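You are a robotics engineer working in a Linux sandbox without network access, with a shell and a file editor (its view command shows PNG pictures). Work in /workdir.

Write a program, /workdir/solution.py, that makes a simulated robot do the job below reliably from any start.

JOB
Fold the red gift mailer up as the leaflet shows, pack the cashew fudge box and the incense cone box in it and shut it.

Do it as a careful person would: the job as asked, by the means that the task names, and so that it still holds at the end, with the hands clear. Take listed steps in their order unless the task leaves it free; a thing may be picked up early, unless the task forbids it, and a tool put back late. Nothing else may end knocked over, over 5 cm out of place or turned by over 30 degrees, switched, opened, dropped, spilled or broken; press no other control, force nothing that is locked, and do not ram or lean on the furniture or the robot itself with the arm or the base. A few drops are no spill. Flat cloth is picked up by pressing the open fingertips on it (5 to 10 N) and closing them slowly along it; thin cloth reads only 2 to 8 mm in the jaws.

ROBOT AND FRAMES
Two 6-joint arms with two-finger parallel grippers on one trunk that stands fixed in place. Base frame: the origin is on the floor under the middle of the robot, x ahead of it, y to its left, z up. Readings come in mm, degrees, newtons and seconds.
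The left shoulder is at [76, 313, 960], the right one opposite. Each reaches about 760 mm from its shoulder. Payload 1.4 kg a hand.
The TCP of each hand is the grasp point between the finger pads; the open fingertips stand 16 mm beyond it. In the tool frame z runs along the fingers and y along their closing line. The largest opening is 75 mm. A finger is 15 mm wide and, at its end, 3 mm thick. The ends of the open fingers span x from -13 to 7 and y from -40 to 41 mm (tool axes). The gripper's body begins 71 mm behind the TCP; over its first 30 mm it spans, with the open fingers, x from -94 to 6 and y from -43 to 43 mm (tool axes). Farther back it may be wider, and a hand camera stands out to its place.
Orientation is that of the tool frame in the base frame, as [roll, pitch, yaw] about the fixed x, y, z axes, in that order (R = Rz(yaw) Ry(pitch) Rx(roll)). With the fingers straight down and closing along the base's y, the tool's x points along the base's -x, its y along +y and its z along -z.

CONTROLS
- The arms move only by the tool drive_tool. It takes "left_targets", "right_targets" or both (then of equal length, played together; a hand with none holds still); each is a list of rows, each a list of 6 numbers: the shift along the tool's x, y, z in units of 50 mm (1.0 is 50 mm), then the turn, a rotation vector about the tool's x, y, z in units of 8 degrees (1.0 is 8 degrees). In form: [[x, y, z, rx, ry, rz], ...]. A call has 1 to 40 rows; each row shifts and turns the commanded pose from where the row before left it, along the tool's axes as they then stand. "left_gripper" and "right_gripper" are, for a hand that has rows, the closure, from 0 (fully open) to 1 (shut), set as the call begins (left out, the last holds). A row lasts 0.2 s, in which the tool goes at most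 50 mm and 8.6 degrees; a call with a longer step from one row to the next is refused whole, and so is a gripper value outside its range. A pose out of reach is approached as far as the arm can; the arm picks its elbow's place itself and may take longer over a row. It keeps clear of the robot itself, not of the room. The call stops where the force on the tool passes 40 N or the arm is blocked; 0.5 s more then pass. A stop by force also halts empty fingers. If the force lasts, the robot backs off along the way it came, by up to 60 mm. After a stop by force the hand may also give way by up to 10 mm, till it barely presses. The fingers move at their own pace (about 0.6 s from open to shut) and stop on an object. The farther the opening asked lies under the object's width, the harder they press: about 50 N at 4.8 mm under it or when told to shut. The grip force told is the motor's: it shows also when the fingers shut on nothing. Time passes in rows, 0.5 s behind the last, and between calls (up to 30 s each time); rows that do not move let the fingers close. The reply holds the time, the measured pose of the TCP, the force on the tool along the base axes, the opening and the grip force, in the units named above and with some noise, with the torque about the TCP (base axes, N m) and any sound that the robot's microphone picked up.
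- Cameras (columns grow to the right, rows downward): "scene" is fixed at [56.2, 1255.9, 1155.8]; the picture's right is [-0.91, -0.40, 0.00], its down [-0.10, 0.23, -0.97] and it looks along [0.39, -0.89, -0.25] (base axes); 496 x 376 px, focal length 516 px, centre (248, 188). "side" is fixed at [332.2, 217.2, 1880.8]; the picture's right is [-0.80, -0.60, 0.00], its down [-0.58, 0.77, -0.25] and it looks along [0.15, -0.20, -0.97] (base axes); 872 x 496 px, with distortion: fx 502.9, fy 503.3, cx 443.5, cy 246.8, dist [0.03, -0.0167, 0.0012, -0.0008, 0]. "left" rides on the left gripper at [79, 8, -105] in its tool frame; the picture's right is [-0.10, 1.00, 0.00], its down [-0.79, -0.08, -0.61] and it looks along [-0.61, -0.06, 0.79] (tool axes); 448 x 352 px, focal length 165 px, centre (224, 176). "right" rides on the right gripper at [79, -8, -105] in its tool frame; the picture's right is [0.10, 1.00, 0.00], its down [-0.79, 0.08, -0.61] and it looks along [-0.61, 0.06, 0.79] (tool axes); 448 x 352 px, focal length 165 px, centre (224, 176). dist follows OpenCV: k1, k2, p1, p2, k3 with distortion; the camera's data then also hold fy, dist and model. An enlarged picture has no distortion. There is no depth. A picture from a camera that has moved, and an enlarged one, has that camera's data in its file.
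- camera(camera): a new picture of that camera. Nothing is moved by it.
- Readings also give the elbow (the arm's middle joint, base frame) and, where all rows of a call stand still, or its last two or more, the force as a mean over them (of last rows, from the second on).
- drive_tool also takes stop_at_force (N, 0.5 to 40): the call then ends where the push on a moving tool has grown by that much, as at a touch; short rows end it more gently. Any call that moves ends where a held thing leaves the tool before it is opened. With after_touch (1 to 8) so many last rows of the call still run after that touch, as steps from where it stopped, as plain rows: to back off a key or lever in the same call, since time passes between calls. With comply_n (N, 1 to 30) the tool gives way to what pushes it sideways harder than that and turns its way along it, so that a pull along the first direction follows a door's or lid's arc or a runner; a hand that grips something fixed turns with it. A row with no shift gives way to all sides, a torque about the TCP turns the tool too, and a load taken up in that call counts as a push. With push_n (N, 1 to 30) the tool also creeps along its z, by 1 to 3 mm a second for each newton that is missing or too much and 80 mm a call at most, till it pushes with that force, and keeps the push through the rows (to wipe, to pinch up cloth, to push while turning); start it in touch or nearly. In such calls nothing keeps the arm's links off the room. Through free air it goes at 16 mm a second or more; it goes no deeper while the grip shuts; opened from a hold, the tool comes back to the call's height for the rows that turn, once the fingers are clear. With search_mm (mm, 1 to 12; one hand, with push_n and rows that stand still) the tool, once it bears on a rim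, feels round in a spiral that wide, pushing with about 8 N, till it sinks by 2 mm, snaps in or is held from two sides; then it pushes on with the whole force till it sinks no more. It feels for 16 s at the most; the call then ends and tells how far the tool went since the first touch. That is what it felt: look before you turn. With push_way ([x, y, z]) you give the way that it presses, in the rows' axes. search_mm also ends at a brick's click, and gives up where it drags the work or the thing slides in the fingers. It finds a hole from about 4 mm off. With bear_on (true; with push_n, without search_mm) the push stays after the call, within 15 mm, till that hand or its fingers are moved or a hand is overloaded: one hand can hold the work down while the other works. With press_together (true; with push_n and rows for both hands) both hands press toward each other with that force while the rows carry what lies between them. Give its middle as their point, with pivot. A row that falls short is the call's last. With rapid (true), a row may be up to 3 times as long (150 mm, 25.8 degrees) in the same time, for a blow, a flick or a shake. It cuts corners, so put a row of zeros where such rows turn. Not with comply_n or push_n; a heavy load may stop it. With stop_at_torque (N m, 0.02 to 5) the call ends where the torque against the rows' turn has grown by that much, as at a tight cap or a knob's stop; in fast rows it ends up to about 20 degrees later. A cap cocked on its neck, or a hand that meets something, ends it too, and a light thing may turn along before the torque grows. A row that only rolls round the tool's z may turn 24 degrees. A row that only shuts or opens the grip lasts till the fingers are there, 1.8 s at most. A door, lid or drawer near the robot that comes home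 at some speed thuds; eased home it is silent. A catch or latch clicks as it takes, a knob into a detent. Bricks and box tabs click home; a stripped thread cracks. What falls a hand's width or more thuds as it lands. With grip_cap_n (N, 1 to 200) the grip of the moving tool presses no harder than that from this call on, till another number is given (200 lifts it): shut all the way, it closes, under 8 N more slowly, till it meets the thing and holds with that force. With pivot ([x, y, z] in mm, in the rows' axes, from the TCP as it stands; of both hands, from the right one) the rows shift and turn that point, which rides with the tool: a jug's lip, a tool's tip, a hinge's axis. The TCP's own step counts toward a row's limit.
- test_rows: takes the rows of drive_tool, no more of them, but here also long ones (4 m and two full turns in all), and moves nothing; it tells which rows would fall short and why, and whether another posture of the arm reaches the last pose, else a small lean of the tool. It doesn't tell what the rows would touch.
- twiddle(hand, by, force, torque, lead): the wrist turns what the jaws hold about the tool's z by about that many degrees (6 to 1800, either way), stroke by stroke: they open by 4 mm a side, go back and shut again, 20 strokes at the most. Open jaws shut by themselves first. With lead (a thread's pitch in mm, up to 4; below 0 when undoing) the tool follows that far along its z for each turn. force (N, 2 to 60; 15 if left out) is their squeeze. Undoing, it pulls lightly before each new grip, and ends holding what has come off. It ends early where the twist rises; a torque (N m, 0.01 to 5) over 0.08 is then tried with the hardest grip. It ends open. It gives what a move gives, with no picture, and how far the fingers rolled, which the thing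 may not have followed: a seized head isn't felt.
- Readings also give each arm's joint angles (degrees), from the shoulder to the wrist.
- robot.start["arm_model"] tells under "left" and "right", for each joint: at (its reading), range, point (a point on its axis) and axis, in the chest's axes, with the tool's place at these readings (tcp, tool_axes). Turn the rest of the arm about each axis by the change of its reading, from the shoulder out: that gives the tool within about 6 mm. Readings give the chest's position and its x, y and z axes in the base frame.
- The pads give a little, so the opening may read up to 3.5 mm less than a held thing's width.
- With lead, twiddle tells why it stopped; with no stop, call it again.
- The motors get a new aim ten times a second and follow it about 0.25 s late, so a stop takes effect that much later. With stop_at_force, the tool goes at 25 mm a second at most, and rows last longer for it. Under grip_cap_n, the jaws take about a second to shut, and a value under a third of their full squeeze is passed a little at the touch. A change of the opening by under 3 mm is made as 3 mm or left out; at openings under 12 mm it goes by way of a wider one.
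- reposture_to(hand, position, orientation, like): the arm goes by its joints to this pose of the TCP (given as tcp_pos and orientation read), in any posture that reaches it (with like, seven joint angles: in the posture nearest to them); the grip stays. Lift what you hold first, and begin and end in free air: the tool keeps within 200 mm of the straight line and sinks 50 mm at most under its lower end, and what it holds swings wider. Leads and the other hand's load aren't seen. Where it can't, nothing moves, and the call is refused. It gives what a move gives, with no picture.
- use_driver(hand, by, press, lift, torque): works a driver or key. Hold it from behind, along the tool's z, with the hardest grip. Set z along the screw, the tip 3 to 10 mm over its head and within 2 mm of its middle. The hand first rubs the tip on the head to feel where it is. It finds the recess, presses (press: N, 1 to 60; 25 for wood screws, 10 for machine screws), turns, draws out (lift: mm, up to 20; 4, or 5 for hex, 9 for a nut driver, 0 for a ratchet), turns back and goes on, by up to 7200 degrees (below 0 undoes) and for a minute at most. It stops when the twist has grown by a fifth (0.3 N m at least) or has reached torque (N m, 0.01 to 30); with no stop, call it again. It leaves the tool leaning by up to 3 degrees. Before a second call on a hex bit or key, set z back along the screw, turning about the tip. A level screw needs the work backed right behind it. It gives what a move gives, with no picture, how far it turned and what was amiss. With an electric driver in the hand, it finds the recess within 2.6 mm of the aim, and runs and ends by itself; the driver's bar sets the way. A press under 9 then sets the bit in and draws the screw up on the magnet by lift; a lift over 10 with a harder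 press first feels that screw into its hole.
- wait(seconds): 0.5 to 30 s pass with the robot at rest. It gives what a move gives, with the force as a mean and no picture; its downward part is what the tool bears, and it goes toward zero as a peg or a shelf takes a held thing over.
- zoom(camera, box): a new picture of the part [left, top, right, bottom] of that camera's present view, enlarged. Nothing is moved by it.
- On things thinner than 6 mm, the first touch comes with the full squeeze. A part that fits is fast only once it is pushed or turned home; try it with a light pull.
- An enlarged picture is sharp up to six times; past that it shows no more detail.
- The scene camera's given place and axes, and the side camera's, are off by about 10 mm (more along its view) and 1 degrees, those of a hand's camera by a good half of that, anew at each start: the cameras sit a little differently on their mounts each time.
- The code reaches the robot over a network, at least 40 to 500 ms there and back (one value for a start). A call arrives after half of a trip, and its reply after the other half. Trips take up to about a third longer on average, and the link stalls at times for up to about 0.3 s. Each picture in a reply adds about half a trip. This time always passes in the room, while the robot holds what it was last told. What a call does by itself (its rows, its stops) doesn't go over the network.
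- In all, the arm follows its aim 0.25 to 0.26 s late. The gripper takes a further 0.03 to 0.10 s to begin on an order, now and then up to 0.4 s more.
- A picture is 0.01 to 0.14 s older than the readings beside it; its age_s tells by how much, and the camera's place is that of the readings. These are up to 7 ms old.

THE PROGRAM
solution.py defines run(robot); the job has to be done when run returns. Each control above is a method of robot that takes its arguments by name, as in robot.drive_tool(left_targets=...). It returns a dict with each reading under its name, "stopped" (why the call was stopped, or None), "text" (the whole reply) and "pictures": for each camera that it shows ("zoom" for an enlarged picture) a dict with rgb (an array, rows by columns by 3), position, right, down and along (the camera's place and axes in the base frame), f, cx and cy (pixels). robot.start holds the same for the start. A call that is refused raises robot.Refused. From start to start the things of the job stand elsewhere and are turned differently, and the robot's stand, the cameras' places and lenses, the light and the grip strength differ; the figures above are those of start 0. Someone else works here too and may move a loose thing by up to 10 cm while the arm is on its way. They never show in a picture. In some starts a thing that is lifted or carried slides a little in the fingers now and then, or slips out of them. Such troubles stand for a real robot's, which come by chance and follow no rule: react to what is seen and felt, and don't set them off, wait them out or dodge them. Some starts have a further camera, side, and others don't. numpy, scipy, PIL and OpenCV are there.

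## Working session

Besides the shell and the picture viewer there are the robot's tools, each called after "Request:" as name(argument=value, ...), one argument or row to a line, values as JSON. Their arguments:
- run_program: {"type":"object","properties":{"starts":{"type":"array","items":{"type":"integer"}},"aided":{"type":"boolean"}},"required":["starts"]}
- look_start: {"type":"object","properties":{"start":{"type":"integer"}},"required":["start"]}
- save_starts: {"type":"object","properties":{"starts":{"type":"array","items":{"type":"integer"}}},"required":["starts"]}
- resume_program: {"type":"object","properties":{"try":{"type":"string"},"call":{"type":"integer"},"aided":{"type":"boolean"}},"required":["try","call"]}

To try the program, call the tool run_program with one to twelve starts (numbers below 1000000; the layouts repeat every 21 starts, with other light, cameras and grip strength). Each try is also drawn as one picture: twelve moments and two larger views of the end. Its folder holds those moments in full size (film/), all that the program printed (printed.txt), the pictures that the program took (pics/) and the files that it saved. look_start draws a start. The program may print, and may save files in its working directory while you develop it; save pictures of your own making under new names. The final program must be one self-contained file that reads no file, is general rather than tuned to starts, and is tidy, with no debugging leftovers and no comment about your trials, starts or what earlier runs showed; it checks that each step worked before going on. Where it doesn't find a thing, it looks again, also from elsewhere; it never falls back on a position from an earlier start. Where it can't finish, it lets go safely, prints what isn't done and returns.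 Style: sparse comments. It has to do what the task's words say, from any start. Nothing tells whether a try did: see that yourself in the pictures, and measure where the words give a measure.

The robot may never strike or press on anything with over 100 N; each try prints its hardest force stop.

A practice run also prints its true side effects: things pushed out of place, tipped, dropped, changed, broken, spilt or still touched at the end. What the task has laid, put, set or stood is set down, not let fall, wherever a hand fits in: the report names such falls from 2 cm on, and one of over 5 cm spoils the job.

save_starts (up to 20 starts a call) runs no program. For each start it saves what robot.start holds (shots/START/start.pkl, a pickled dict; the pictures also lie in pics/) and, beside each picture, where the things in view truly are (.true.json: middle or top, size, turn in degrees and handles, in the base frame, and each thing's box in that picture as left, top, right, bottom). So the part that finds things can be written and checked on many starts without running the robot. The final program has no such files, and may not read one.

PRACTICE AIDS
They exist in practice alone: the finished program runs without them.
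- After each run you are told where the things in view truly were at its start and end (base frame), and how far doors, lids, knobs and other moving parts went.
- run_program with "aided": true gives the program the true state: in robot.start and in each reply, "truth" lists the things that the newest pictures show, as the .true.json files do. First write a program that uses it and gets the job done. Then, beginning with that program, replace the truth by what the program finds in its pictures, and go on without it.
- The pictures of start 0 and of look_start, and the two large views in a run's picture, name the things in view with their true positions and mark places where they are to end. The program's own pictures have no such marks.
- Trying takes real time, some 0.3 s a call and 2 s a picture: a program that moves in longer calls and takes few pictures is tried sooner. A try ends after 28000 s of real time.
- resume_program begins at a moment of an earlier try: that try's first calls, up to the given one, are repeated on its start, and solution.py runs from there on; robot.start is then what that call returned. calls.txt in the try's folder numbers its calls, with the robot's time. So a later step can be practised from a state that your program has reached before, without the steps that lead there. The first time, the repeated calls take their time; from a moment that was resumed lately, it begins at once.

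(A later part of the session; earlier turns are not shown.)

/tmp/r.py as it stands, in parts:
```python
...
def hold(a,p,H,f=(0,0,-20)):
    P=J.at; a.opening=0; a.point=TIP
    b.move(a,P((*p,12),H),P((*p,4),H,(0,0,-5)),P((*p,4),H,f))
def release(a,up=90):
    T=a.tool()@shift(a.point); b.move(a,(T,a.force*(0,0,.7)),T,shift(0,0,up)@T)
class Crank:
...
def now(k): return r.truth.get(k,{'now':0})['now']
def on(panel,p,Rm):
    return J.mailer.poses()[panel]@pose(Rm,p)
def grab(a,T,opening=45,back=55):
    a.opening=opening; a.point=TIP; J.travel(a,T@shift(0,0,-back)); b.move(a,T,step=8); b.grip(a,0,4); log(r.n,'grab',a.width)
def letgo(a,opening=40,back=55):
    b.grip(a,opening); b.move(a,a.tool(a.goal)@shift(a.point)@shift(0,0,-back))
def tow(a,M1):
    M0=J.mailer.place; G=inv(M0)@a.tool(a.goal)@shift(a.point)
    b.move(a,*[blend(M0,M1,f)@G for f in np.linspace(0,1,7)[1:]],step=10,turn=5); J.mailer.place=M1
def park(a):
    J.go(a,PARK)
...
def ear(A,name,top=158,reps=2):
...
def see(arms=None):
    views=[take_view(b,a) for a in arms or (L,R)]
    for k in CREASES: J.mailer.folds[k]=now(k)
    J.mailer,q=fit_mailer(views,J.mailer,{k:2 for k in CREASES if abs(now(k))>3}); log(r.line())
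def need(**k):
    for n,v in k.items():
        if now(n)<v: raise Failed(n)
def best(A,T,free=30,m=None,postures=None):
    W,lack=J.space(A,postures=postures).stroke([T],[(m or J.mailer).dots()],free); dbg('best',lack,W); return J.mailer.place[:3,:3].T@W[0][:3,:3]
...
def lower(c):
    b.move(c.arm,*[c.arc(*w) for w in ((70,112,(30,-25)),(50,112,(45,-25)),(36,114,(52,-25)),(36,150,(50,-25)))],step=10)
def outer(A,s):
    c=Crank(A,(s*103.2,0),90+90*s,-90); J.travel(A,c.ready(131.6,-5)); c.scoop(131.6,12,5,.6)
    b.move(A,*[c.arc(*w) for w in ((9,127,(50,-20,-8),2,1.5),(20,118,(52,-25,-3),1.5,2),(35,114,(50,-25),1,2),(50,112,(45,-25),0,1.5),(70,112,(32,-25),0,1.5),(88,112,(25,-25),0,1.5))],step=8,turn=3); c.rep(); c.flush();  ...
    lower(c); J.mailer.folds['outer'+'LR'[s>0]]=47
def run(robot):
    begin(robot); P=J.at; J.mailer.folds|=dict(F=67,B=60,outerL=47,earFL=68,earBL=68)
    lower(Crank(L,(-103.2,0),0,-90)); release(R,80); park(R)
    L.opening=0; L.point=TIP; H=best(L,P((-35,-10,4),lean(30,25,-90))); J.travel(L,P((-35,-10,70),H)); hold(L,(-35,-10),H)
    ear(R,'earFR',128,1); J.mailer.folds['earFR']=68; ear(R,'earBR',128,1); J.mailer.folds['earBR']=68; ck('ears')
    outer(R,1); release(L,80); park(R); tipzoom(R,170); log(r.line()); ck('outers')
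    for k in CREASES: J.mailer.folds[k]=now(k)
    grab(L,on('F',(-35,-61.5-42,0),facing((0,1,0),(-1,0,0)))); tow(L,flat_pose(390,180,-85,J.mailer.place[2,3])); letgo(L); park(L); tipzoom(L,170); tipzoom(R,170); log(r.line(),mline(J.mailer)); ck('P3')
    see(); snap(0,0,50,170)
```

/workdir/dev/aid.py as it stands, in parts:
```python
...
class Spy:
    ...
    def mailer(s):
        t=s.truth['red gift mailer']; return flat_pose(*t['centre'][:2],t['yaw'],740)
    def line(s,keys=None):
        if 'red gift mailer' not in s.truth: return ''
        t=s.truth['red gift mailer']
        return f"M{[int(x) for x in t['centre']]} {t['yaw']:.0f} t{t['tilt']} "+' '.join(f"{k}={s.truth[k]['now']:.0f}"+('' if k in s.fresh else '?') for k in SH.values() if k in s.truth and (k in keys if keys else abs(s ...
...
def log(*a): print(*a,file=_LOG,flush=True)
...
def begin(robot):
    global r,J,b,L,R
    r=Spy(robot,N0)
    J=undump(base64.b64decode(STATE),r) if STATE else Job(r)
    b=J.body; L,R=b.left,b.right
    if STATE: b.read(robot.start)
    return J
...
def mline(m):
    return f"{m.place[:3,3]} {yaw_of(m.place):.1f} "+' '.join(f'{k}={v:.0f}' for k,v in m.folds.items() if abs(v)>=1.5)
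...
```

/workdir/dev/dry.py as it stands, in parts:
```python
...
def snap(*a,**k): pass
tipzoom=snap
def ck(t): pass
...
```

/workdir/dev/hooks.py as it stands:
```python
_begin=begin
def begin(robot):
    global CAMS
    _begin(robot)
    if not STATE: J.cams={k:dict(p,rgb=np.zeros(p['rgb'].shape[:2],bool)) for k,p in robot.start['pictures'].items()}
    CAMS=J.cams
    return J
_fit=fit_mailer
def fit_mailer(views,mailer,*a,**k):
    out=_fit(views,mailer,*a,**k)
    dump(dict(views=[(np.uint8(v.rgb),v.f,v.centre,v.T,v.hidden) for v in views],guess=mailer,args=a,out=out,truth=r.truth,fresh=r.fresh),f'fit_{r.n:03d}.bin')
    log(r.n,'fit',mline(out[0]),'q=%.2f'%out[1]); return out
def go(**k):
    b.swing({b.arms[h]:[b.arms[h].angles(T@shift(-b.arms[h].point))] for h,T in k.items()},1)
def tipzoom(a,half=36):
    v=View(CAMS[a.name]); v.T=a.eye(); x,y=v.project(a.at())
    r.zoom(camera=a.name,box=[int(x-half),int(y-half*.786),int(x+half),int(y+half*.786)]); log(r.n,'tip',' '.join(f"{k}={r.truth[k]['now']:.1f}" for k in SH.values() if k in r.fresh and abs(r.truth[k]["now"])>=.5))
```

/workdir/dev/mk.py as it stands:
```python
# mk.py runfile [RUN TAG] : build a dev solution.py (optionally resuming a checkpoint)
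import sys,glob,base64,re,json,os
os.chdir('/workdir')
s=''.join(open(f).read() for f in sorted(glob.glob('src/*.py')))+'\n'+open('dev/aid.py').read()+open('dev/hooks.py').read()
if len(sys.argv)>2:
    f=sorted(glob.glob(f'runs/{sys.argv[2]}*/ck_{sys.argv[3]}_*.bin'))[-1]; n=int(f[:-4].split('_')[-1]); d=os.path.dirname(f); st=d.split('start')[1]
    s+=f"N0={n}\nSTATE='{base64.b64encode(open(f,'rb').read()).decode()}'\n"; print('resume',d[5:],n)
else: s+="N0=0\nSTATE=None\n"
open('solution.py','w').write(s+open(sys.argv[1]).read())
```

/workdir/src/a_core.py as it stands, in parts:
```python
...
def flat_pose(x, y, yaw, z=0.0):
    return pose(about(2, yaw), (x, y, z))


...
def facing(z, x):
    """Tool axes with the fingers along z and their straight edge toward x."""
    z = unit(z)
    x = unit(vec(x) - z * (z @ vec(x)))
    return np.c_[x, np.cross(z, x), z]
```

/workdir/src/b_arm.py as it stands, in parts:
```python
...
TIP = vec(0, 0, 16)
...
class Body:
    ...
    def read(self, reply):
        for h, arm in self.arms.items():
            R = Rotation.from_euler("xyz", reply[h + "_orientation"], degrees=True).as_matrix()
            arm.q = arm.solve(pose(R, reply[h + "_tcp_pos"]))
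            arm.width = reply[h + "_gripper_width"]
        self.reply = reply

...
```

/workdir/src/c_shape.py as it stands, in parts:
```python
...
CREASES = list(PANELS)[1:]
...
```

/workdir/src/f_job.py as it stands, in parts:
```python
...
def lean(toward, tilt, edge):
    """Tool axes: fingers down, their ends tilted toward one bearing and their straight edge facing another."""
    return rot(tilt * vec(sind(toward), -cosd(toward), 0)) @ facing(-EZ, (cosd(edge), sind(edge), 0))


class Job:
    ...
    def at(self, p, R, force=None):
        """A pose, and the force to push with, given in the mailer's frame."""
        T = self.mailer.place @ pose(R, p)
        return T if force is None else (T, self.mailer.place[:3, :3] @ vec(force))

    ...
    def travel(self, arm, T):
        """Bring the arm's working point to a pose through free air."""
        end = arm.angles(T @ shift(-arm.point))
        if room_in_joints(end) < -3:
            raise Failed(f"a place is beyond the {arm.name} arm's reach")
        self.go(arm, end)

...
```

```bash
cd /workdir && python3 - <<'E'
s=open('/tmp/r.py').read()
s=s.replace("release(R,80); park(R)\n    L.opening=0","release(R,80); park(R)\n    grab(L,on('F',(-15,-61.5-42,0),facing((0,1,0),(-1,0,0)))); tow(L,flat_pose(430,270,-115,J.mailer.place[2,3])); letgo(L); tipzoom(L,170); log(r.line())\n    L.opening=0").replace("grab(L,on('F',(-35,-61.5-42,0),facing((0,1,0),(-1,0,0)))); tow(L,flat_pose(390","grab(L,on('F',(-15,-61.5-42,0),facing((0,1,0),(-1,0,0)))); tow(L,flat_pose(390").replace("lean(30,25,-90)","lean(60,28,-90)")
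open('/tmp/r.py','w').write(s)
E
python3 dev/mk.py /tmp/r.py 044 o90 && python3 dev/dry.py | cut -c1-200
```

```text
resume 044_start28 162
tow:1054<run:1142 room -3 l6 | arms 84 cam BEAM | table 75 f2
letgo:1051<run:1142 room -5 l6 | arms 71 plate BEAM | table 77 f2
best lack -2.4 (60,28,-87)
go:931<travel:924<run:1143 room 0 l6 | arms 83 plate BEAM | table 102 f2
earFR lack 40.1 (156,25,-115) (156,25,-115) (156,25,-115) (168,24,-111) (152,33,-108) (159,36,-100) (167,40,-95) (177,39,-90) (-177,39,-88)
go:931<travel:924<ear:1100<run:1144 room 0 r6 | arms -21 cam BEAM | table 36 f2
earFR {'table': '0f0', 'base': '-2f0'} {}
ear:1102<run:1144 room 0 r6 | arms -15 cam BEAM | table 36 f2
top {'table': '0f0', 'base': '-2f0'} {'earFR': '0f0'}
ear:1105<run:1144 room 15 r6 | arms 11 cam BEAM | table 36 f2
earBR lack 1.1 (-173,50,-83) (-173,50,-83) (-173,50,-83) (172,47,-92) (163,43,-98) (154,45,-102) (146,47,-107) (139,47,-109) (133,44,-113)
earBR {'table': '0f0', 'base': '-2f0'} {}
top {'table': '0f0', 'base': '-2f0'} {'earBR': '2f0'}
scoop:1043<outer:1136<run:1145 room 22 r6 | arms 13 cam BEAM | table 29 f2
outer:1137<run:1145 room 23 r3 | arms 10 cam BEAM | table 32 f2
lower:1134<outer:1138<run:1145 room 28 r6 | arms 7 cam BEAM | table 36 f2
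release:1024<run:1145 room 52 l4 | arms 7 cam BEAM | table 36 f2Traceback (most recent call last):
  File "/workdir/dev/dry.py", line 45, in <module>
    try: run(Fake()); print('dry ok')
         ~~~^^^^^^^^
  File "solution", line 1147, in run
  File "solution", line 1049, in grab
  File "solution", line 923, in travel
Failed: a place is beyond the left arm's reach
```

```bash
cd /workdir && cat >> dev/y1.py <<'E'
def move(x,y,yaw,u=-25):
    grab(L,on('F',(u,-61.5-42,0),facing((0,1,0),(-1,0,0)))); tow(L,flat_pose(x,y,yaw,J.mailer.place[2,3])); letgo(L); tipzoom(L,170); log(r.line(),'|',mline(J.mailer))
def holdL(u=-35):
    L.opening=0; L.point=TIP; H=best(L,J.at((u,-10,4),lean(50,25,-90))); J.travel(L,J.at((u,-10,70),H)); hold(L,(u,-10),H)
E
cat dev/y1.py > /tmp/r.py; cat >> /tmp/r.py <<'E'
def run(robot):
    begin(robot); P=J.at; J.mailer.folds|=dict(F=67,B=60,outerL=47,earFL=68,earBL=68)
    lower(Crank(L,(-103.2,0),0,-90)); release(R,80); park(R); holdL()
    ear(R,'earFR',128,1); J.mailer.folds['earFR']=68; ear(R,'earBR',128,1); J.mailer.folds['earBR']=68; release(L,80); park(R); tipzoom(R,170); ck('ears')
    for k in CREASES: J.mailer.folds[k]=now(k)
    move(372,305,-93); holdL()
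    outer(R,1); release(L,80); park(R); tipzoom(R,170); log(r.line()); ck('outers'); need(outerR=35)
    for k in CREASES: J.mailer.folds[k]=now(k)
    move(390,180,-88); park(L); tipzoom(R,170); ck('P3')
    see(); snap(0,0,50,170)
E
python3 dev/mk.py /tmp/r.py 044 o90 && python3 dev/dry.py | cut -c1-200 | grep -v "^ear\|^top"
```

```text
resume 044_start28 162
best lack -2.5 (50,25,-87)
tow:1054<run:1148 room 1 l3 | arms 40 motor BEAM | table 75 f2
letgo:1051<run:1148 room 2 l3 | arms 29 plate BEAM | table 77 f2
best lack -2.5 (50,25,-87)
grab:1049<run:1151 room 1 l3 | arms 30 plate BEAM | table 66 f2
tow:1054<run:1151 room 2 l3 | arms 40 motor BEAM | table 75 f2
dry ok
```

```bash
cd /workdir && ls && ls src dev && wc -l src/* dev/y1.py
```

```text
dev
pics
runs
shots
solution.py
src
start0
dev:
aid.py
aid0.py
base0.py
dry.py
geo.py
hooks.py
kin0.py
last.sh
lib.py
mk.py
model0.py
mont.py
poses.pkl
x0.py
x1.py
y1.py

src:
a_core.py
b_arm.py
c_shape.py
c_space.py
d_sight.py
e_gauge.py
f_job.py
  109 src/a_core.py
  246 src/b_arm.py
   80 src/c_shape.py
  119 src/c_space.py
  226 src/d_sight.py
  115 src/e_gauge.py
   36 src/f_job.py
  131 dev/y1.py
 1062 total
```

```bash
cd /workdir && cat src/a_core.py src/b_arm.py
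```

```text
import cv2
import numpy as np
from scipy.ndimage import distance_transform_edt
from scipy.optimize import least_squares
from scipy.spatial import cKDTree
from scipy.spatial.transform import Rotation

HANDS = ("left", "right")
EX, EY, EZ = np.eye(3)


class Failed(Exception):
    pass


# ---------------------------------------------------------------- geometry

def vec(*a):
    return np.array(a if len(a) > 1 else a[0], float)


def norm(v):
    return np.linalg.norm(v, axis=-1)


def unit(v):
    v = vec(v)
    return v / np.maximum(norm(v), 1e-9)[..., None]


def sind(a):
    return np.sin(np.radians(a))


def cosd(a):
    return np.cos(np.radians(a))


def atand(y, x):
    return np.degrees(np.arctan2(y, x))


def wrap(a):
    return (a + 180) % 360 - 180


def rot(v):
    return Rotation.from_rotvec(np.radians(v)).as_matrix()


def rotvec(R):
    return np.degrees(Rotation.from_matrix(R).as_rotvec())


def about(axis, a):
    """Turn by a (degrees, may be an array) about coordinate axis 0, 1 or 2."""
    a = np.asarray(a, float)
    i, j = (axis + 1) % 3, (axis + 2) % 3
    R = np.zeros(a.shape + (3, 3))
    R[..., axis, axis] = 1
    R[..., i, i] = R[..., j, j] = cosd(a)
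    R[..., j, i] = sind(a)
    R[..., i, j] = -R[..., j, i]
    return R


def pose(R=np.eye(3), p=(0, 0, 0)):
    p = vec(p)
    T = np.zeros(np.broadcast_shapes(R.shape[:-2], p.shape[:-1]) + (4, 4))
    T[..., :3, :3], T[..., :3, 3], T[..., 3, 3] = R, p, 1
    return T


def shift(*p):
    return pose(p=vec(*p))


def nudge(x):
    return pose(rot(x[3:6]), x[:3])


def flat_pose(x, y, yaw, z=0.0):
    return pose(about(2, yaw), (x, y, z))


def yaw_of(T):
    return atand(T[1, 0], T[0, 0])


def inv(T):
    R = np.swapaxes(T[..., :3, :3], -1, -2)
    return pose(R, -(R @ T[..., :3, 3:])[..., 0])


def carry(T, P):
    return vec(P) @ T[:3, :3].T + T[:3, 3]


def blend(S, T, f):
    R = S[:3, :3] @ rot(f * rotvec(S[:3, :3].T @ T[:3, :3]))
    return pose(R, S[:3, 3] + f * (T[:3, 3] - S[:3, 3]))


def facing(z, x):
    """Tool axes with the fingers along z and their straight edge toward x."""
    z = unit(z)
    x = unit(vec(x) - z * (z @ vec(x)))
    return np.c_[x, np.cross(z, x), z]


# -------------------------------------------------------------------- arms

JOINTS = [0, 1, 3, 4, 5, 6]
LOWEST = vec(-140, -60, 24, -85, 6, -114)
HIGHEST = vec(165, 112, 168, 85, 174, 114)
STIFFNESS = vec(1.4, 1.4, 1.4, 0.175, 0.175, 0.175)  # N m per degree
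FLANGE = vec([[0, 0, 1], [0, 1, 0], [-1, 0, 0]])
WRIST = vec(-44, 0, -166.3)
TIP = vec(0, 0, 16)

# Error model of an arm: base pose, joint zeros, play, sag and camera mount.
ERROR_MEAN = np.r_[np.zeros(12), 0, .1, .05, .15, .12, .2, 0, .02, .02, .35, .35, 0, np.zeros(6)]
ERROR_SPREAD = np.r_[8, 8, 8, 1, 1.2, 1, .7, 1.2, 1.2, 2.5, 2.5, 2.5,
                     .15, .01, .01, .1, .1, .2, .001, .03, .03, .2, .2, .001, 7, 7, 9, .6, .6, .6]


class Arm:
    def __init__(self, name, model, chest):
        self.name = name
        self.side = 1 if name == "left" else -1
        self.root = vec(*model["point"][0][:2], model["point"][1][2]) + chest
        self.error = ERROR_MEAN.copy()
        self.trim = np.zeros(3)
        self.mount = np.eye(4)
        self.q = self.goal = self.sent = None
        self.way = np.zeros(6)
        self.bias = np.zeros(6)
        self.force = np.zeros(3)
        self.point = TIP
        self.opening = self.width = 75.0

    def chain(self, q):
        """Tool pose, joint points and joint axes of the ideal arm."""
        q = np.moveaxis(vec(q), -1, 0)
        R1 = about(2, -self.side * q[0])
        R2, R3, R4 = (R1 @ about(1, a) for a in (q[1], q[1] + q[2] - 90, q[1] + q[2] + q[3] - 90))
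        R5 = R4 @ about(2, self.side * (q[4] - 90))
        R = R5 @ about(0, -self.side * q[5]) @ FLANGE
        shoulder = self.root + 20 * R1[..., 0]
        elbow = shoulder + 264 * R2[..., 2]
        cuff = elbow + R3 @ vec(245, 0, 60)
        wrist = cuff + 74 * R4[..., 0]
        points = np.stack([self.root + 0 * elbow, shoulder, elbow, cuff, wrist, wrist], -2)
        axes = np.stack([-self.side * R1[..., 2], R1[..., 1], R1[..., 1], R1[..., 1],
                         self.side * R4[..., 2], -self.side * R5[..., 0]], -2)
        return pose(R, wrist - R @ WRIST), points, axes

    def solve(self, T):
        """Joint angles of the ideal arm; the elbow reads under its limit where T is too far."""
        R = T[..., :3, :3]
        w = T[..., :3, 3] + R @ WRIST - self.root
        turn = atand(w[..., 1], w[..., 0])
        L = about(2, -turn) @ R @ FLANGE.T
        pitch = atand(-L[..., 2, 0], L[..., 0, 0])
        swing = np.degrees(np.arcsin(np.clip(L[..., 1, 0], -1, 1)))
        roll = atand(-L[..., 1, 2], L[..., 1, 1])
        r = np.hypot(w[..., 0], w[..., 1]) - 20 - 74 * cosd(pitch)
        z = w[..., 2] + 74 * sind(pitch)
        fore = np.hypot(245, 60)
        c = (r * r + z * z - 264 ** 2 - fore ** 2) / (2 * 264 * fore)
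        bend = np.degrees(np.arccos(np.clip(c, -1, 1)))
        q2 = atand(r, z) - atand(fore * sind(bend), 264 + fore * cosd(bend))
        q3 = bend + atand(60, 245)
        return np.stack([-self.side * turn, q2, q3 - 100 * np.maximum(c - 1, 0), pitch + 90 - q2 - q3,
                         90 + self.side * swing, -self.side * roll], -1)

    def weight(self, q):
        """Torque of gravity on each joint."""
        T, P, X = self.chain(q)
        P = np.moveaxis(P, -2, 0)
        hand = T[..., :3, 3] + T[..., :3, :3] @ vec(-42, 0, -92)
        links = [(0, P[0]), (1.24, (P[1] + P[2]) / 2), (.85, (P[2] + P[3]) / 2),
                 (.46, (P[3] + 3 * P[4]) / 4), (.35, P[4]), (.55, hand)]
        arms = np.stack([sum(m * (c - P[i]) for m, c in links[i:]) for i in range(6)], -2)
        return 9.81e-3 * (X[..., 1] * arms[..., 0] - X[..., 0] * arms[..., 1])

    def slack(self, q, way, error):
        load = self.weight(q)
        play = np.tanh(load / 0.02)
        play[..., 0] = way
        return error[6:12] + error[12:18] * play + error[18:24] * load

    def footing(self, error):
        return shift(self.root) @ nudge(error[:6]) @ shift(-self.root)

    def model(self, q, way, error):
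        return self.footing(error) @ self.chain(q + self.slack(q, way, error))[0]

    def tool(self, q=None):
        """Where the tool truly is at the motor angles q."""
        return shift(self.trim) @ self.model(self.q if q is None else q, 0, self.error)

    def angles(self, T):
        q = self.solve(inv(shift(self.trim) @ self.footing(self.error)) @ T)
        return q - self.slack(q - self.error[6:12], 0, self.error)

    def eye(self, q=None):
        return self.tool(q) @ self.mount @ nudge(self.error[24:])

    def at(self, point=None):
        return carry(self.tool(), self.point if point is None else point)

    def lever(self, q, point):
        """Motion of a tool point (m) per radian of each joint."""
        T, P, X = self.chain(q)
        return np.cross(X, carry(T, point) - P) / 1000

    def friction(self, q):
        return vec(.37, .45 + .115 * abs(self.weight(q)[1]), 1, .9, .8, .7)

    def command(self, q, force):
        """Motor aims that hold q against friction while the tool pushes with force."""
        aim = q + self.way * self.friction(q) - vec(0, .25, 0, .1, 0, 0) + self.bias
        aim += self.lever(q, self.point) @ force / STIFFNESS
        return np.clip(aim, LOWEST - 2.5, HIGHEST + 2.5)

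    def push(self):
        """Force that the tool exerts, from how far the three big joints trail their aims."""
        lag = (self.sent - self.q - self.way * self.friction(self.q) + vec(0, .25, 0, .1, 0, 0)) * STIFFNESS
        trust = 1 / (STIFFNESS * self.friction(self.q))
        return np.linalg.lstsq(self.lever(self.q, self.point) * trust[:, None], lag * trust, rcond=None)[0]


def room_in_joints(q):
    return np.minimum(q - LOWEST, HIGHEST - q).min(-1)


class Body:
    """Moves both arms along true poses, making up for their friction and softness."""

    def __init__(self, robot):
        self.robot = robot
        start = robot.start
        self.arms = {h: Arm(h, start["arm_model"][h], np.round(start["chest position"])) for h in HANDS}
        self.left, self.right = self.arms.values()
        self.heard = ""
        self.read(start)
        for h, arm in self.arms.items():
            arm.goal = arm.sent = arm.q
            picture = start["pictures"][h]
            arm.mount = inv(arm.chain(arm.q)[0]) @ pose(facing(picture["along"], picture["right"]), picture["position"])

    def other(self, arm):
        return self.right if arm is self.left else self.left

    def read(self, reply):
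        for h, arm in self.arms.items():
            R = Rotation.from_euler("xyz", reply[h + "_orientation"], degrees=True).as_matrix()
            arm.q = arm.solve(pose(R, reply[h + "_tcp_pos"]))
            arm.width = reply[h + "_gripper_width"]
        self.reply = reply

    def reposture(self, arm, q):
        T = arm.chain(q)[0]
        angles = Rotation.from_matrix(T[:3, :3]).as_euler("xyz", degrees=True)
        self.read(self.robot.reposture_to(hand=arm.name, position=T[:3, 3].tolist(), orientation=angles.tolist(),
                                          like=np.insert(q, 2, 0).tolist()))
        arm.way = np.clip((q - arm.q) / arm.friction(q), -1, 1)
        arm.sent, arm.goal = q, arm.q

    def drive(self, plans, rest=0, **options):
        """plans: for each arm a list of (motor angles, force), one for each row."""
        count = max(1, max(len(p) for p in plans.values()) + rest)
        aims = {}
        for arm, plan in plans.items():
            aims[arm] = [arm.sent]
            for i in range(count):
                q, arm.force = plan[min(i, len(plan) - 1)] if plan else (arm.goal, arm.force)
                arm.way = np.clip(arm.way + (q - arm.goal) / 0.12, -1, 1)
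                arm.bias *= np.exp(-np.abs(q - arm.goal) / 3)
                arm.goal = q
                aims[arm].append(arm.command(q, arm.force))
        rows = {arm: [] for arm in plans}
        for i in range(count):
            for parts in range(1, 40):
                steps = {}
                for arm in plans:
                    T = arm.chain(np.linspace(aims[arm][i], aims[arm][i + 1], parts + 1))[0]
                    D = inv(T[:-1]) @ T[1:]
                    steps[arm] = np.c_[D[:, :3, 3] / 50, rotvec(D[:, :3, :3]) / 8]
                if all(norm(s.reshape(-1, 3)).max() < 0.99 for s in steps.values()):
                    break
            for arm in plans:
                rows[arm] += steps[arm].tolist()
        for arm in plans:
            arm.sent = aims[arm][-1]
        for i in range(0, len(rows[arm]), 40):
            call = dict(options)
            for arm in plans:
                call[arm.name + "_targets"] = rows[arm][i:i + 40]
                call[arm.name + "_gripper"] = float(np.clip(1 - arm.opening / 75, 0, 1))
            self.read(self.robot.drive_tool(**call))
            self.heard += self.reply["text"]
            if self.reply["stopped"] or "out of reach" in self.reply["text"]:
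                for arm in plans:
                    arm.goal = arm.sent = arm.q
                    arm.way, arm.force = np.zeros(6), np.zeros(3)
                raise Failed("an arm was stopped: " + str(self.reply["stopped"] or "out of reach"))

    def track(self, arm, way, step=12.0, turn=6.0):
        """Rows through poses of the arm's working point; each is T or (T, force)."""
        S, F = arm.tool(arm.goal) @ shift(arm.point), arm.force
        poses, forces = [], []
        for item in way:
            T, G = item if isinstance(item, tuple) else (item, np.zeros(3))
            n = int(np.ceil(max(norm(T[:3, 3] - S[:3, 3]) / step, norm(rotvec(S[:3, :3].T @ T[:3, :3])) / turn,
                                norm(G - F) / 2.5, 0.5)))
            for f in np.arange(1, n + 1) / n:
                poses.append(blend(S, T, f) @ shift(-arm.point))
                forces.append(F + f * (G - F))
            S, F = T, G
        q = arm.angles(np.array(poses))
        if room_in_joints(q).min() < -3:
            raise Failed(f"a move is beyond the {arm.name} arm's reach")
        return list(zip(q, forces))

    def move(self, arm, *way, step=12.0, turn=6.0, rest=0):
        self.drive({arm: self.track(arm, way, step, turn)}, rest)

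    def swing(self, goals, rest=0):
        """Move by the joints through the given lists of angles."""
        plans = {}
        for arm, stops in goals.items():
            plans[arm], q = [], arm.goal
            for stop in stops:
                n = int(np.abs(stop - q).max() / 5) + 1
                plans[arm] += [(a, np.zeros(3)) for a in np.linspace(q, stop, n + 1)[1:]]
                q = stop
        self.drive(plans, rest)

    def settle(self, arm, within=1.2, tries=4):
        for _ in range(tries):
            if norm(arm.at() - carry(arm.tool(arm.goal), arm.point)) < within:
                return
            miss = arm.goal - arm.q
            off = np.abs(miss) * norm(arm.lever(arm.q, arm.point)) * 17.5 > within / 2
            back = off & (miss * arm.way < 0.9 * np.abs(miss))
            arm.bias = np.where(back, 0, arm.bias + 0.8 * np.clip(miss, -1, 1) * off)
            arm.way = np.where(off, np.sign(miss), arm.way)
            self.drive({arm: []})

    def grip(self, arm, opening, rest=3, **options):
        arm.opening = opening
        self.drive({arm: []}, rest, **options)
```

```bash
cd /workdir && cat src/c_shape.py src/c_space.py src/f_job.py
```

```text
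# ------------------------------------------------------------------ shapes

CARD = 3.0
SIDES = {"L": -1, "R": 1}
WALLS = {"F": -1, "B": 1}


def cut_blank():
    """Panels as (parent, hinge point, hinge axis, outline); x runs along the box and y toward the lid."""
    def mirrored(half):
        return half + [(-x, y) for x, y in half[::-1]]

    ear = [(100.5, 65.3), (154, 65.3), (157.8, 69), (157.8, 106.3), (133, 120.3), (100.5, 122.3)]
    wing = [(92.8, 127.6), (100.2, 128.3), (109.5, 131.9), (118.5, 138.7), (128.5, 149.3), (138.6, 164.1),
            (146.3, 177.8), (146.3, 218.3), (92.8, 237.3)]
    cuts = {
        "base": (None, (0, 0), (1, 0), mirrored([(103.2, -61.5), (103.2, 61.5)])),
        "F": ("base", (0, -61.5), (-1, 0),
              mirrored([(3, -114.5), (8, -118), (10.5, -124.5), (100.5, -124.5), (100.5, -61.5)])),
        "B": ("base", (0, 61.5), (1, 0), mirrored([(100.5, 61.5), (100.5, 124.6)])),
        "lid": ("B", (0, 124.6), (1, 0), mirrored([(92.8, 124.6), (92.8, 244.1)])),
        "tuck": ("lid", (0, 244.1), (1, 0),
                 mirrored([(87.8, 244.1), (87.8, 279), (86.2, 287.4), (81.4, 294.4), (74.4, 299.2), (66, 300.8)]))}
    for n, s in SIDES.items():
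        for name, parent, hinge, outline in (
                ("earF", "F", 99.9, vec(ear) * (1, -1)), ("earB", "B", 99.9, ear), ("wing", "lid", 92, wing),
                ("outer", "base", 103.2, [(103.2, -62), (166.3, -63), (166.3, 63), (103.2, 62)]),
                ("top", "outer" + n, 166.3, [(166.3, -59), (173.2, -58.7), (173.2, 58.7), (166.3, 59)]),
                ("inner", "top" + n, 173.2, [(173.2, -58.7), (234.8, -56), (234.8, 56), (173.2, 58.7)])):
            cuts[name + n] = (parent, (s * hinge, 0), (0, -s), vec(outline) * (s, 1))
    panels = {}
    for name, (parent, hinge, axis, outline) in cuts.items():
        outline = vec(outline)
        outline = outline[::int(np.sign(cv2.contourArea(np.float32(outline), True)))]
        panels[name] = (parent, vec(*hinge, 0), vec(*axis, 0), np.c_[outline, np.zeros(len(outline))])
    return panels


PANELS = cut_blank()
CREASES = list(PANELS)[1:]


def panel_poses(folds, place=np.eye(4)):
    poses = {None: place @ shift(0, 0, CARD / 2)}
    for name, (parent, hinge, axis, _) in PANELS.items():
        R = about(int(axis[1] != 0), axis.sum() * folds.get(name, 0))
        poses[name] = poses[parent] @ pose(R, hinge - R @ hinge)
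    return poses


def block(xs, ys, zs):
    return vec([(x, y, z) for x in xs for y in ys for z in zs])


def rod(a, b, radius):
    R = facing(b - a, (.3, .5, .8))
    ring = radius * about(2, np.arange(0, 360, 45))[:, :, 0] @ R.T
    return np.r_[a + ring, b + ring]


def hand_parts(opening):
    """Corners of the convex parts of a hand, in the tool's frame."""
    cuts = [(16, -7, 3), (-6, -25, 5.5), (-27, -50, 13), (-46, -96, 22), (-65, -96, 23)]
    parts = [np.concatenate([block((x, 7), (s * opening / 2, s * (opening / 2 + y)), [z]) for z, x, y in pair])
             for s in (-1, 1) for pair in zip(cuts, cuts[1:])]
    return parts + [block((-95, 7), (-43, 43), (-60, -82)), block((-93, -70), (-15, 15), (-82, -104)),
                    block((-15, 70), (-12, 12), (-124, -110)), block((68, 102), (-20, 20), (-133, -96))]


def arm_parts(arm, q, opening):
    T = arm.tool(q)
    ideal, P, X = arm.chain(q)
    wrist = carry(T, WRIST)
    swivel = T[:3, :3] @ ideal[:3, :3].T @ X[4] * arm.side
    return [carry(T, part) for part in hand_parts(opening)] + [
        rod(carry(T, (-44, 0, -82)), carry(T, (-44, 0, -195)), 31), rod(wrist + 30 * swivel, wrist + 98 * swivel, 35),
        rod(wrist + 45 * swivel, P[3], 28), rod(P[3] - 36 * X[3], P[3] + 36 * X[3], 35),
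        rod(P[3], P[2] + 60 * np.cross(unit(P[3] - P[2]), X[2]), 32), rod(P[2], P[1], 42)]


# -------------------------------------------------------------- free space

def panel_dots(outline, cell=5):
    (x0, y0, _), (x1, y1, _) = outline.min(0), outline.max(0)
    inside = [(x, y, 0) for x in np.arange(x0, x1, cell) for y in np.arange(y0, y1, cell)
              if cv2.pointPolygonTest(np.float32(outline[:, :2]), (x, y), False) > 0]
    rim = [np.linspace(a, b, int(norm(b - a) / cell) + 2)[1:] for a, b in zip(outline, np.roll(outline, -1, 0))]
    return np.concatenate([inside] + rim)


PANEL_DOTS = {name: panel_dots(panel[3]) for name, panel in PANELS.items()}
BEAM = vec([(-80, -405, 700), (157, 405, 895)])


def hand_balls(opening):
    """Balls (x, y, z, radius) that cover a hand, in the tool's frame."""
    fingers = [(13, -8, 3, 3.5), (4, -17, 4.5, 5), (-7, -26, 6, 6), (-19, -41, 10, 7.5), (-33, -64, 16, 10),
               (-51, -96, 22, 13)]
    balls = [(x, s * (opening + thick) / 2, z, r) for z, back, thick, r in fingers for s in (-1, 1)
             for x in np.linspace(back + r, 8 - r, int((7 - back) / r / 1.5) + 1)]
    balls += [(x, y, -71, 14) for x in np.linspace(-83, -5, 5) for y in (-31, 0, 31)]
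    balls += [(x, 0, -117, 13) for x in (0, 18, 36, 54)] + [(-44, 0, z, 33) for z in (-110, -140, -170)]
    return vec(balls + [(85, 0, -115, 27), (-80, 0, -93, 17)])


def arm_balls(arm, q, opening=None):
    """Centres and radii of balls that cover an arm, for one posture or many."""
    T, P, X = arm.chain(q + arm.slack(q, 0, arm.error))
    P, X = np.moveaxis(P, -2, 0), np.moveaxis(X, -2, 0)
    hand = hand_balls(arm.opening if opening is None else opening)
    swivel = arm.side * X[4]
    rods = [(P[4] + 45 * swivel, P[4] + 72 * swivel, 38, 2), (P[4] + 45 * swivel, P[3], 28, 3),
            (P[3] - 14 * X[3], P[3] + 14 * X[3], 39, 2), (P[2], (P[1] + P[2]) / 2, 45, 4),
            (P[3], P[2] + 60 * np.cross(unit(P[3] - P[2]), X[2]), 34, 8)]
    links = np.concatenate([np.linspace(a, b, n, axis=-2) for a, b, _, n in rods], -2)
    centres = np.concatenate([hand[:, :3] @ np.swapaxes(T[..., :3, :3], -1, -2) + T[..., None, :3, 3], links], -2)
    return carry(arm.footing(arm.error), centres), np.r_[hand[:, 3], [r for _, _, r, n in rods for _ in range(n)]]


class Space:
    """How far an arm stays from the trunk, the table, given dots and the other arm in given postures."""

    CELL = 8
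    FAR = 675

    def __init__(self, arm, table, dots, other=None, postures=()):
        self.arm, self.table = arm, table
        self.corner = vec(-40, -640, table - 16)
        cells = np.float32(self.corner) + self.CELL * np.moveaxis(np.indices((100, 180, 70), np.float32), 0, -1)
        free = np.ones(cells.shape[:3], bool)
        free[self.index(np.r_[dots, [self.corner]], free)] = False
        for q in postures:
            for centre, radius in zip(*arm_balls(other, q)):
                near = tuple(slice(max(i - 7, 0), i + 8) for i in self.index(centre, free))
                free[near] &= norm(cells[near] - centre) > radius + 14
        self.field = distance_transform_edt(free, self.CELL)

    def index(self, P, grid):
        cell = np.clip(np.rint((P - self.corner) / self.CELL), 0, vec(grid.shape) - 1)
        return tuple(np.moveaxis(cell.astype(int), -1, 0))

    def distance(self, P):
        trunk = norm(P - np.clip(P, *BEAM)) - 8
        return np.minimum(self.field[self.index(P, self.field)], np.minimum(trunk, self.FAR - P[..., 0]))

    def clearance(self, q):
        P, radius = arm_balls(self.arm, q)
        return (np.minimum(self.distance(P), P[..., 2] - self.table - 22) - radius).min(-1)

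    def lack(self, T, mailer):
        """By how much the arm lacks room with its working point at the poses T; the fingertips may touch."""
        arm = self.arm
        q = arm.angles(T @ shift(-arm.point))
        P, radius = arm_balls(arm, q)
        card = cKDTree(mailer).query(P, distance_upper_bound=62)[0] - CARD / 2
        near = np.interp(radius, (3.5, 5, 6, 10, 14), (-9, -2, 1.5, 8, 14)) - np.minimum(card, P[..., 2] - self.table)
        cramped = (vec(10, 10, 22, 12, 10, 10) - np.minimum(q - LOWEST, HIGHEST - q)).max(-1)
        return np.maximum((np.maximum(near, 20 - self.distance(P)) + radius).max(-1), cramped)

    def stroke(self, poses, states, freedom):
        """Turn the hand away from the wished poses as little as gives it room; tells what room still lacks."""
        rng = np.random.default_rng(0)
        turns = unit(rng.normal(size=(300, 3))) * np.linspace(0, 1, 300)[:, None] ** 0.45 * freedom
        choices = vec(poses)[:, None] @ pose(rot(turns))
        lacks = vec([self.lack(T, dots) for T, dots in zip(choices, states)])
        apart = (norm(turns[:, None] - turns) / 6) ** 2
        total, before = np.zeros(len(turns)), []
        for lack in lacks:
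            before.append((total + apart).argmin(1))
            total = (total + apart).min(1) + np.maximum(lack, 0) ** 2 + (norm(turns) / 10) ** 2
        picks = [total.argmin()]
        for links in before[:0:-1]:
            picks.insert(0, links[picks[0]])
        return choices[range(len(picks)), picks], lacks[range(len(picks)), picks].max()

    def route(self, start, end, margin=24):
        """A short way through the joints' space, as a list of stops."""
        rng = np.random.default_rng(0)
        size = vec(8, 7, 6, 4, 3, 1.5)
        ends = self.clearance(vec(start, end)) - 4
        best, via = np.inf, np.linspace(start, end, 4)[1:3]
        for spread in (0, 50, 120, 200, 120, 60, 200, 100, 40, 25):
            jump = rng.normal(size=(80, 1, 6)) + 0.6 * rng.normal(size=(80, 2, 6))
            vias = np.clip(via + spread * jump[:80 if spread else 1] / size, LOWEST + 2, HIGHEST - 2)
            stops = np.concatenate([0 * vias[:, :1] + start, vias, 0 * vias[:, :1] + end], 1)
            q = np.linspace(stops[:, :-1], stops[:, 1:], 15, axis=2).reshape(len(stops), -1, 6)
            need = np.minimum(ends[0] + 0.1 * norm((q - start) * size), ends[1] + 0.1 * norm((q - end) * size))
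            lack = np.maximum(np.minimum(need, margin) - self.clearance(q), 0)
            cost = norm(np.diff(stops, axis=1) * size).sum(1) + 60 * lack.max(1) + 10 * lack.sum(1)
            k = cost.argmin()
            if cost[k] < best:
                best, via, worst = cost[k], vias[k], lack[k].max()
            if worst == 0 and spread < 100:
                break
        if worst > 0.7 * margin:
            raise Failed(f"no free way for the {self.arm.name} arm")
        return [*via, end]


# ----------------------------------------------------------------- the job

def lean(toward, tilt, edge):
    """Tool axes: fingers down, their ends tilted toward one bearing and their straight edge facing another."""
    return rot(tilt * vec(sind(toward), -cosd(toward), 0)) @ facing(-EZ, (cosd(edge), sind(edge), 0))


class Job:
    def __init__(self, robot):
        self.body = Body(robot)
        self.mailer = None

    def at(self, p, R, force=None):
        """A pose, and the force to push with, given in the mailer's frame."""
        T = self.mailer.place @ pose(R, p)
        return T if force is None else (T, self.mailer.place[:3, :3] @ vec(force))

    def look(self, arms=None, **doubts):
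        views = [take_view(self.body, arm) for arm in arms or self.body.arms.values()]
        self.mailer, share = fit_mailer(views, self.mailer, doubts)

    def travel(self, arm, T):
        """Bring the arm's working point to a pose through free air."""
        end = arm.angles(T @ shift(-arm.point))
        if room_in_joints(end) < -3:
            raise Failed(f"a place is beyond the {arm.name} arm's reach")
        self.go(arm, end)

    def space(self, arm, dots=np.zeros((0, 3)), postures=None):
        other = self.body.other(arm)
        return Space(arm, self.mailer.place[2, 3], dots, other, [other.goal] if postures is None else postures)

    def go(self, arm, q):
        self.body.swing({arm: self.space(arm, self.mailer.dots()).route(arm.goal, q)}, rest=1)
```

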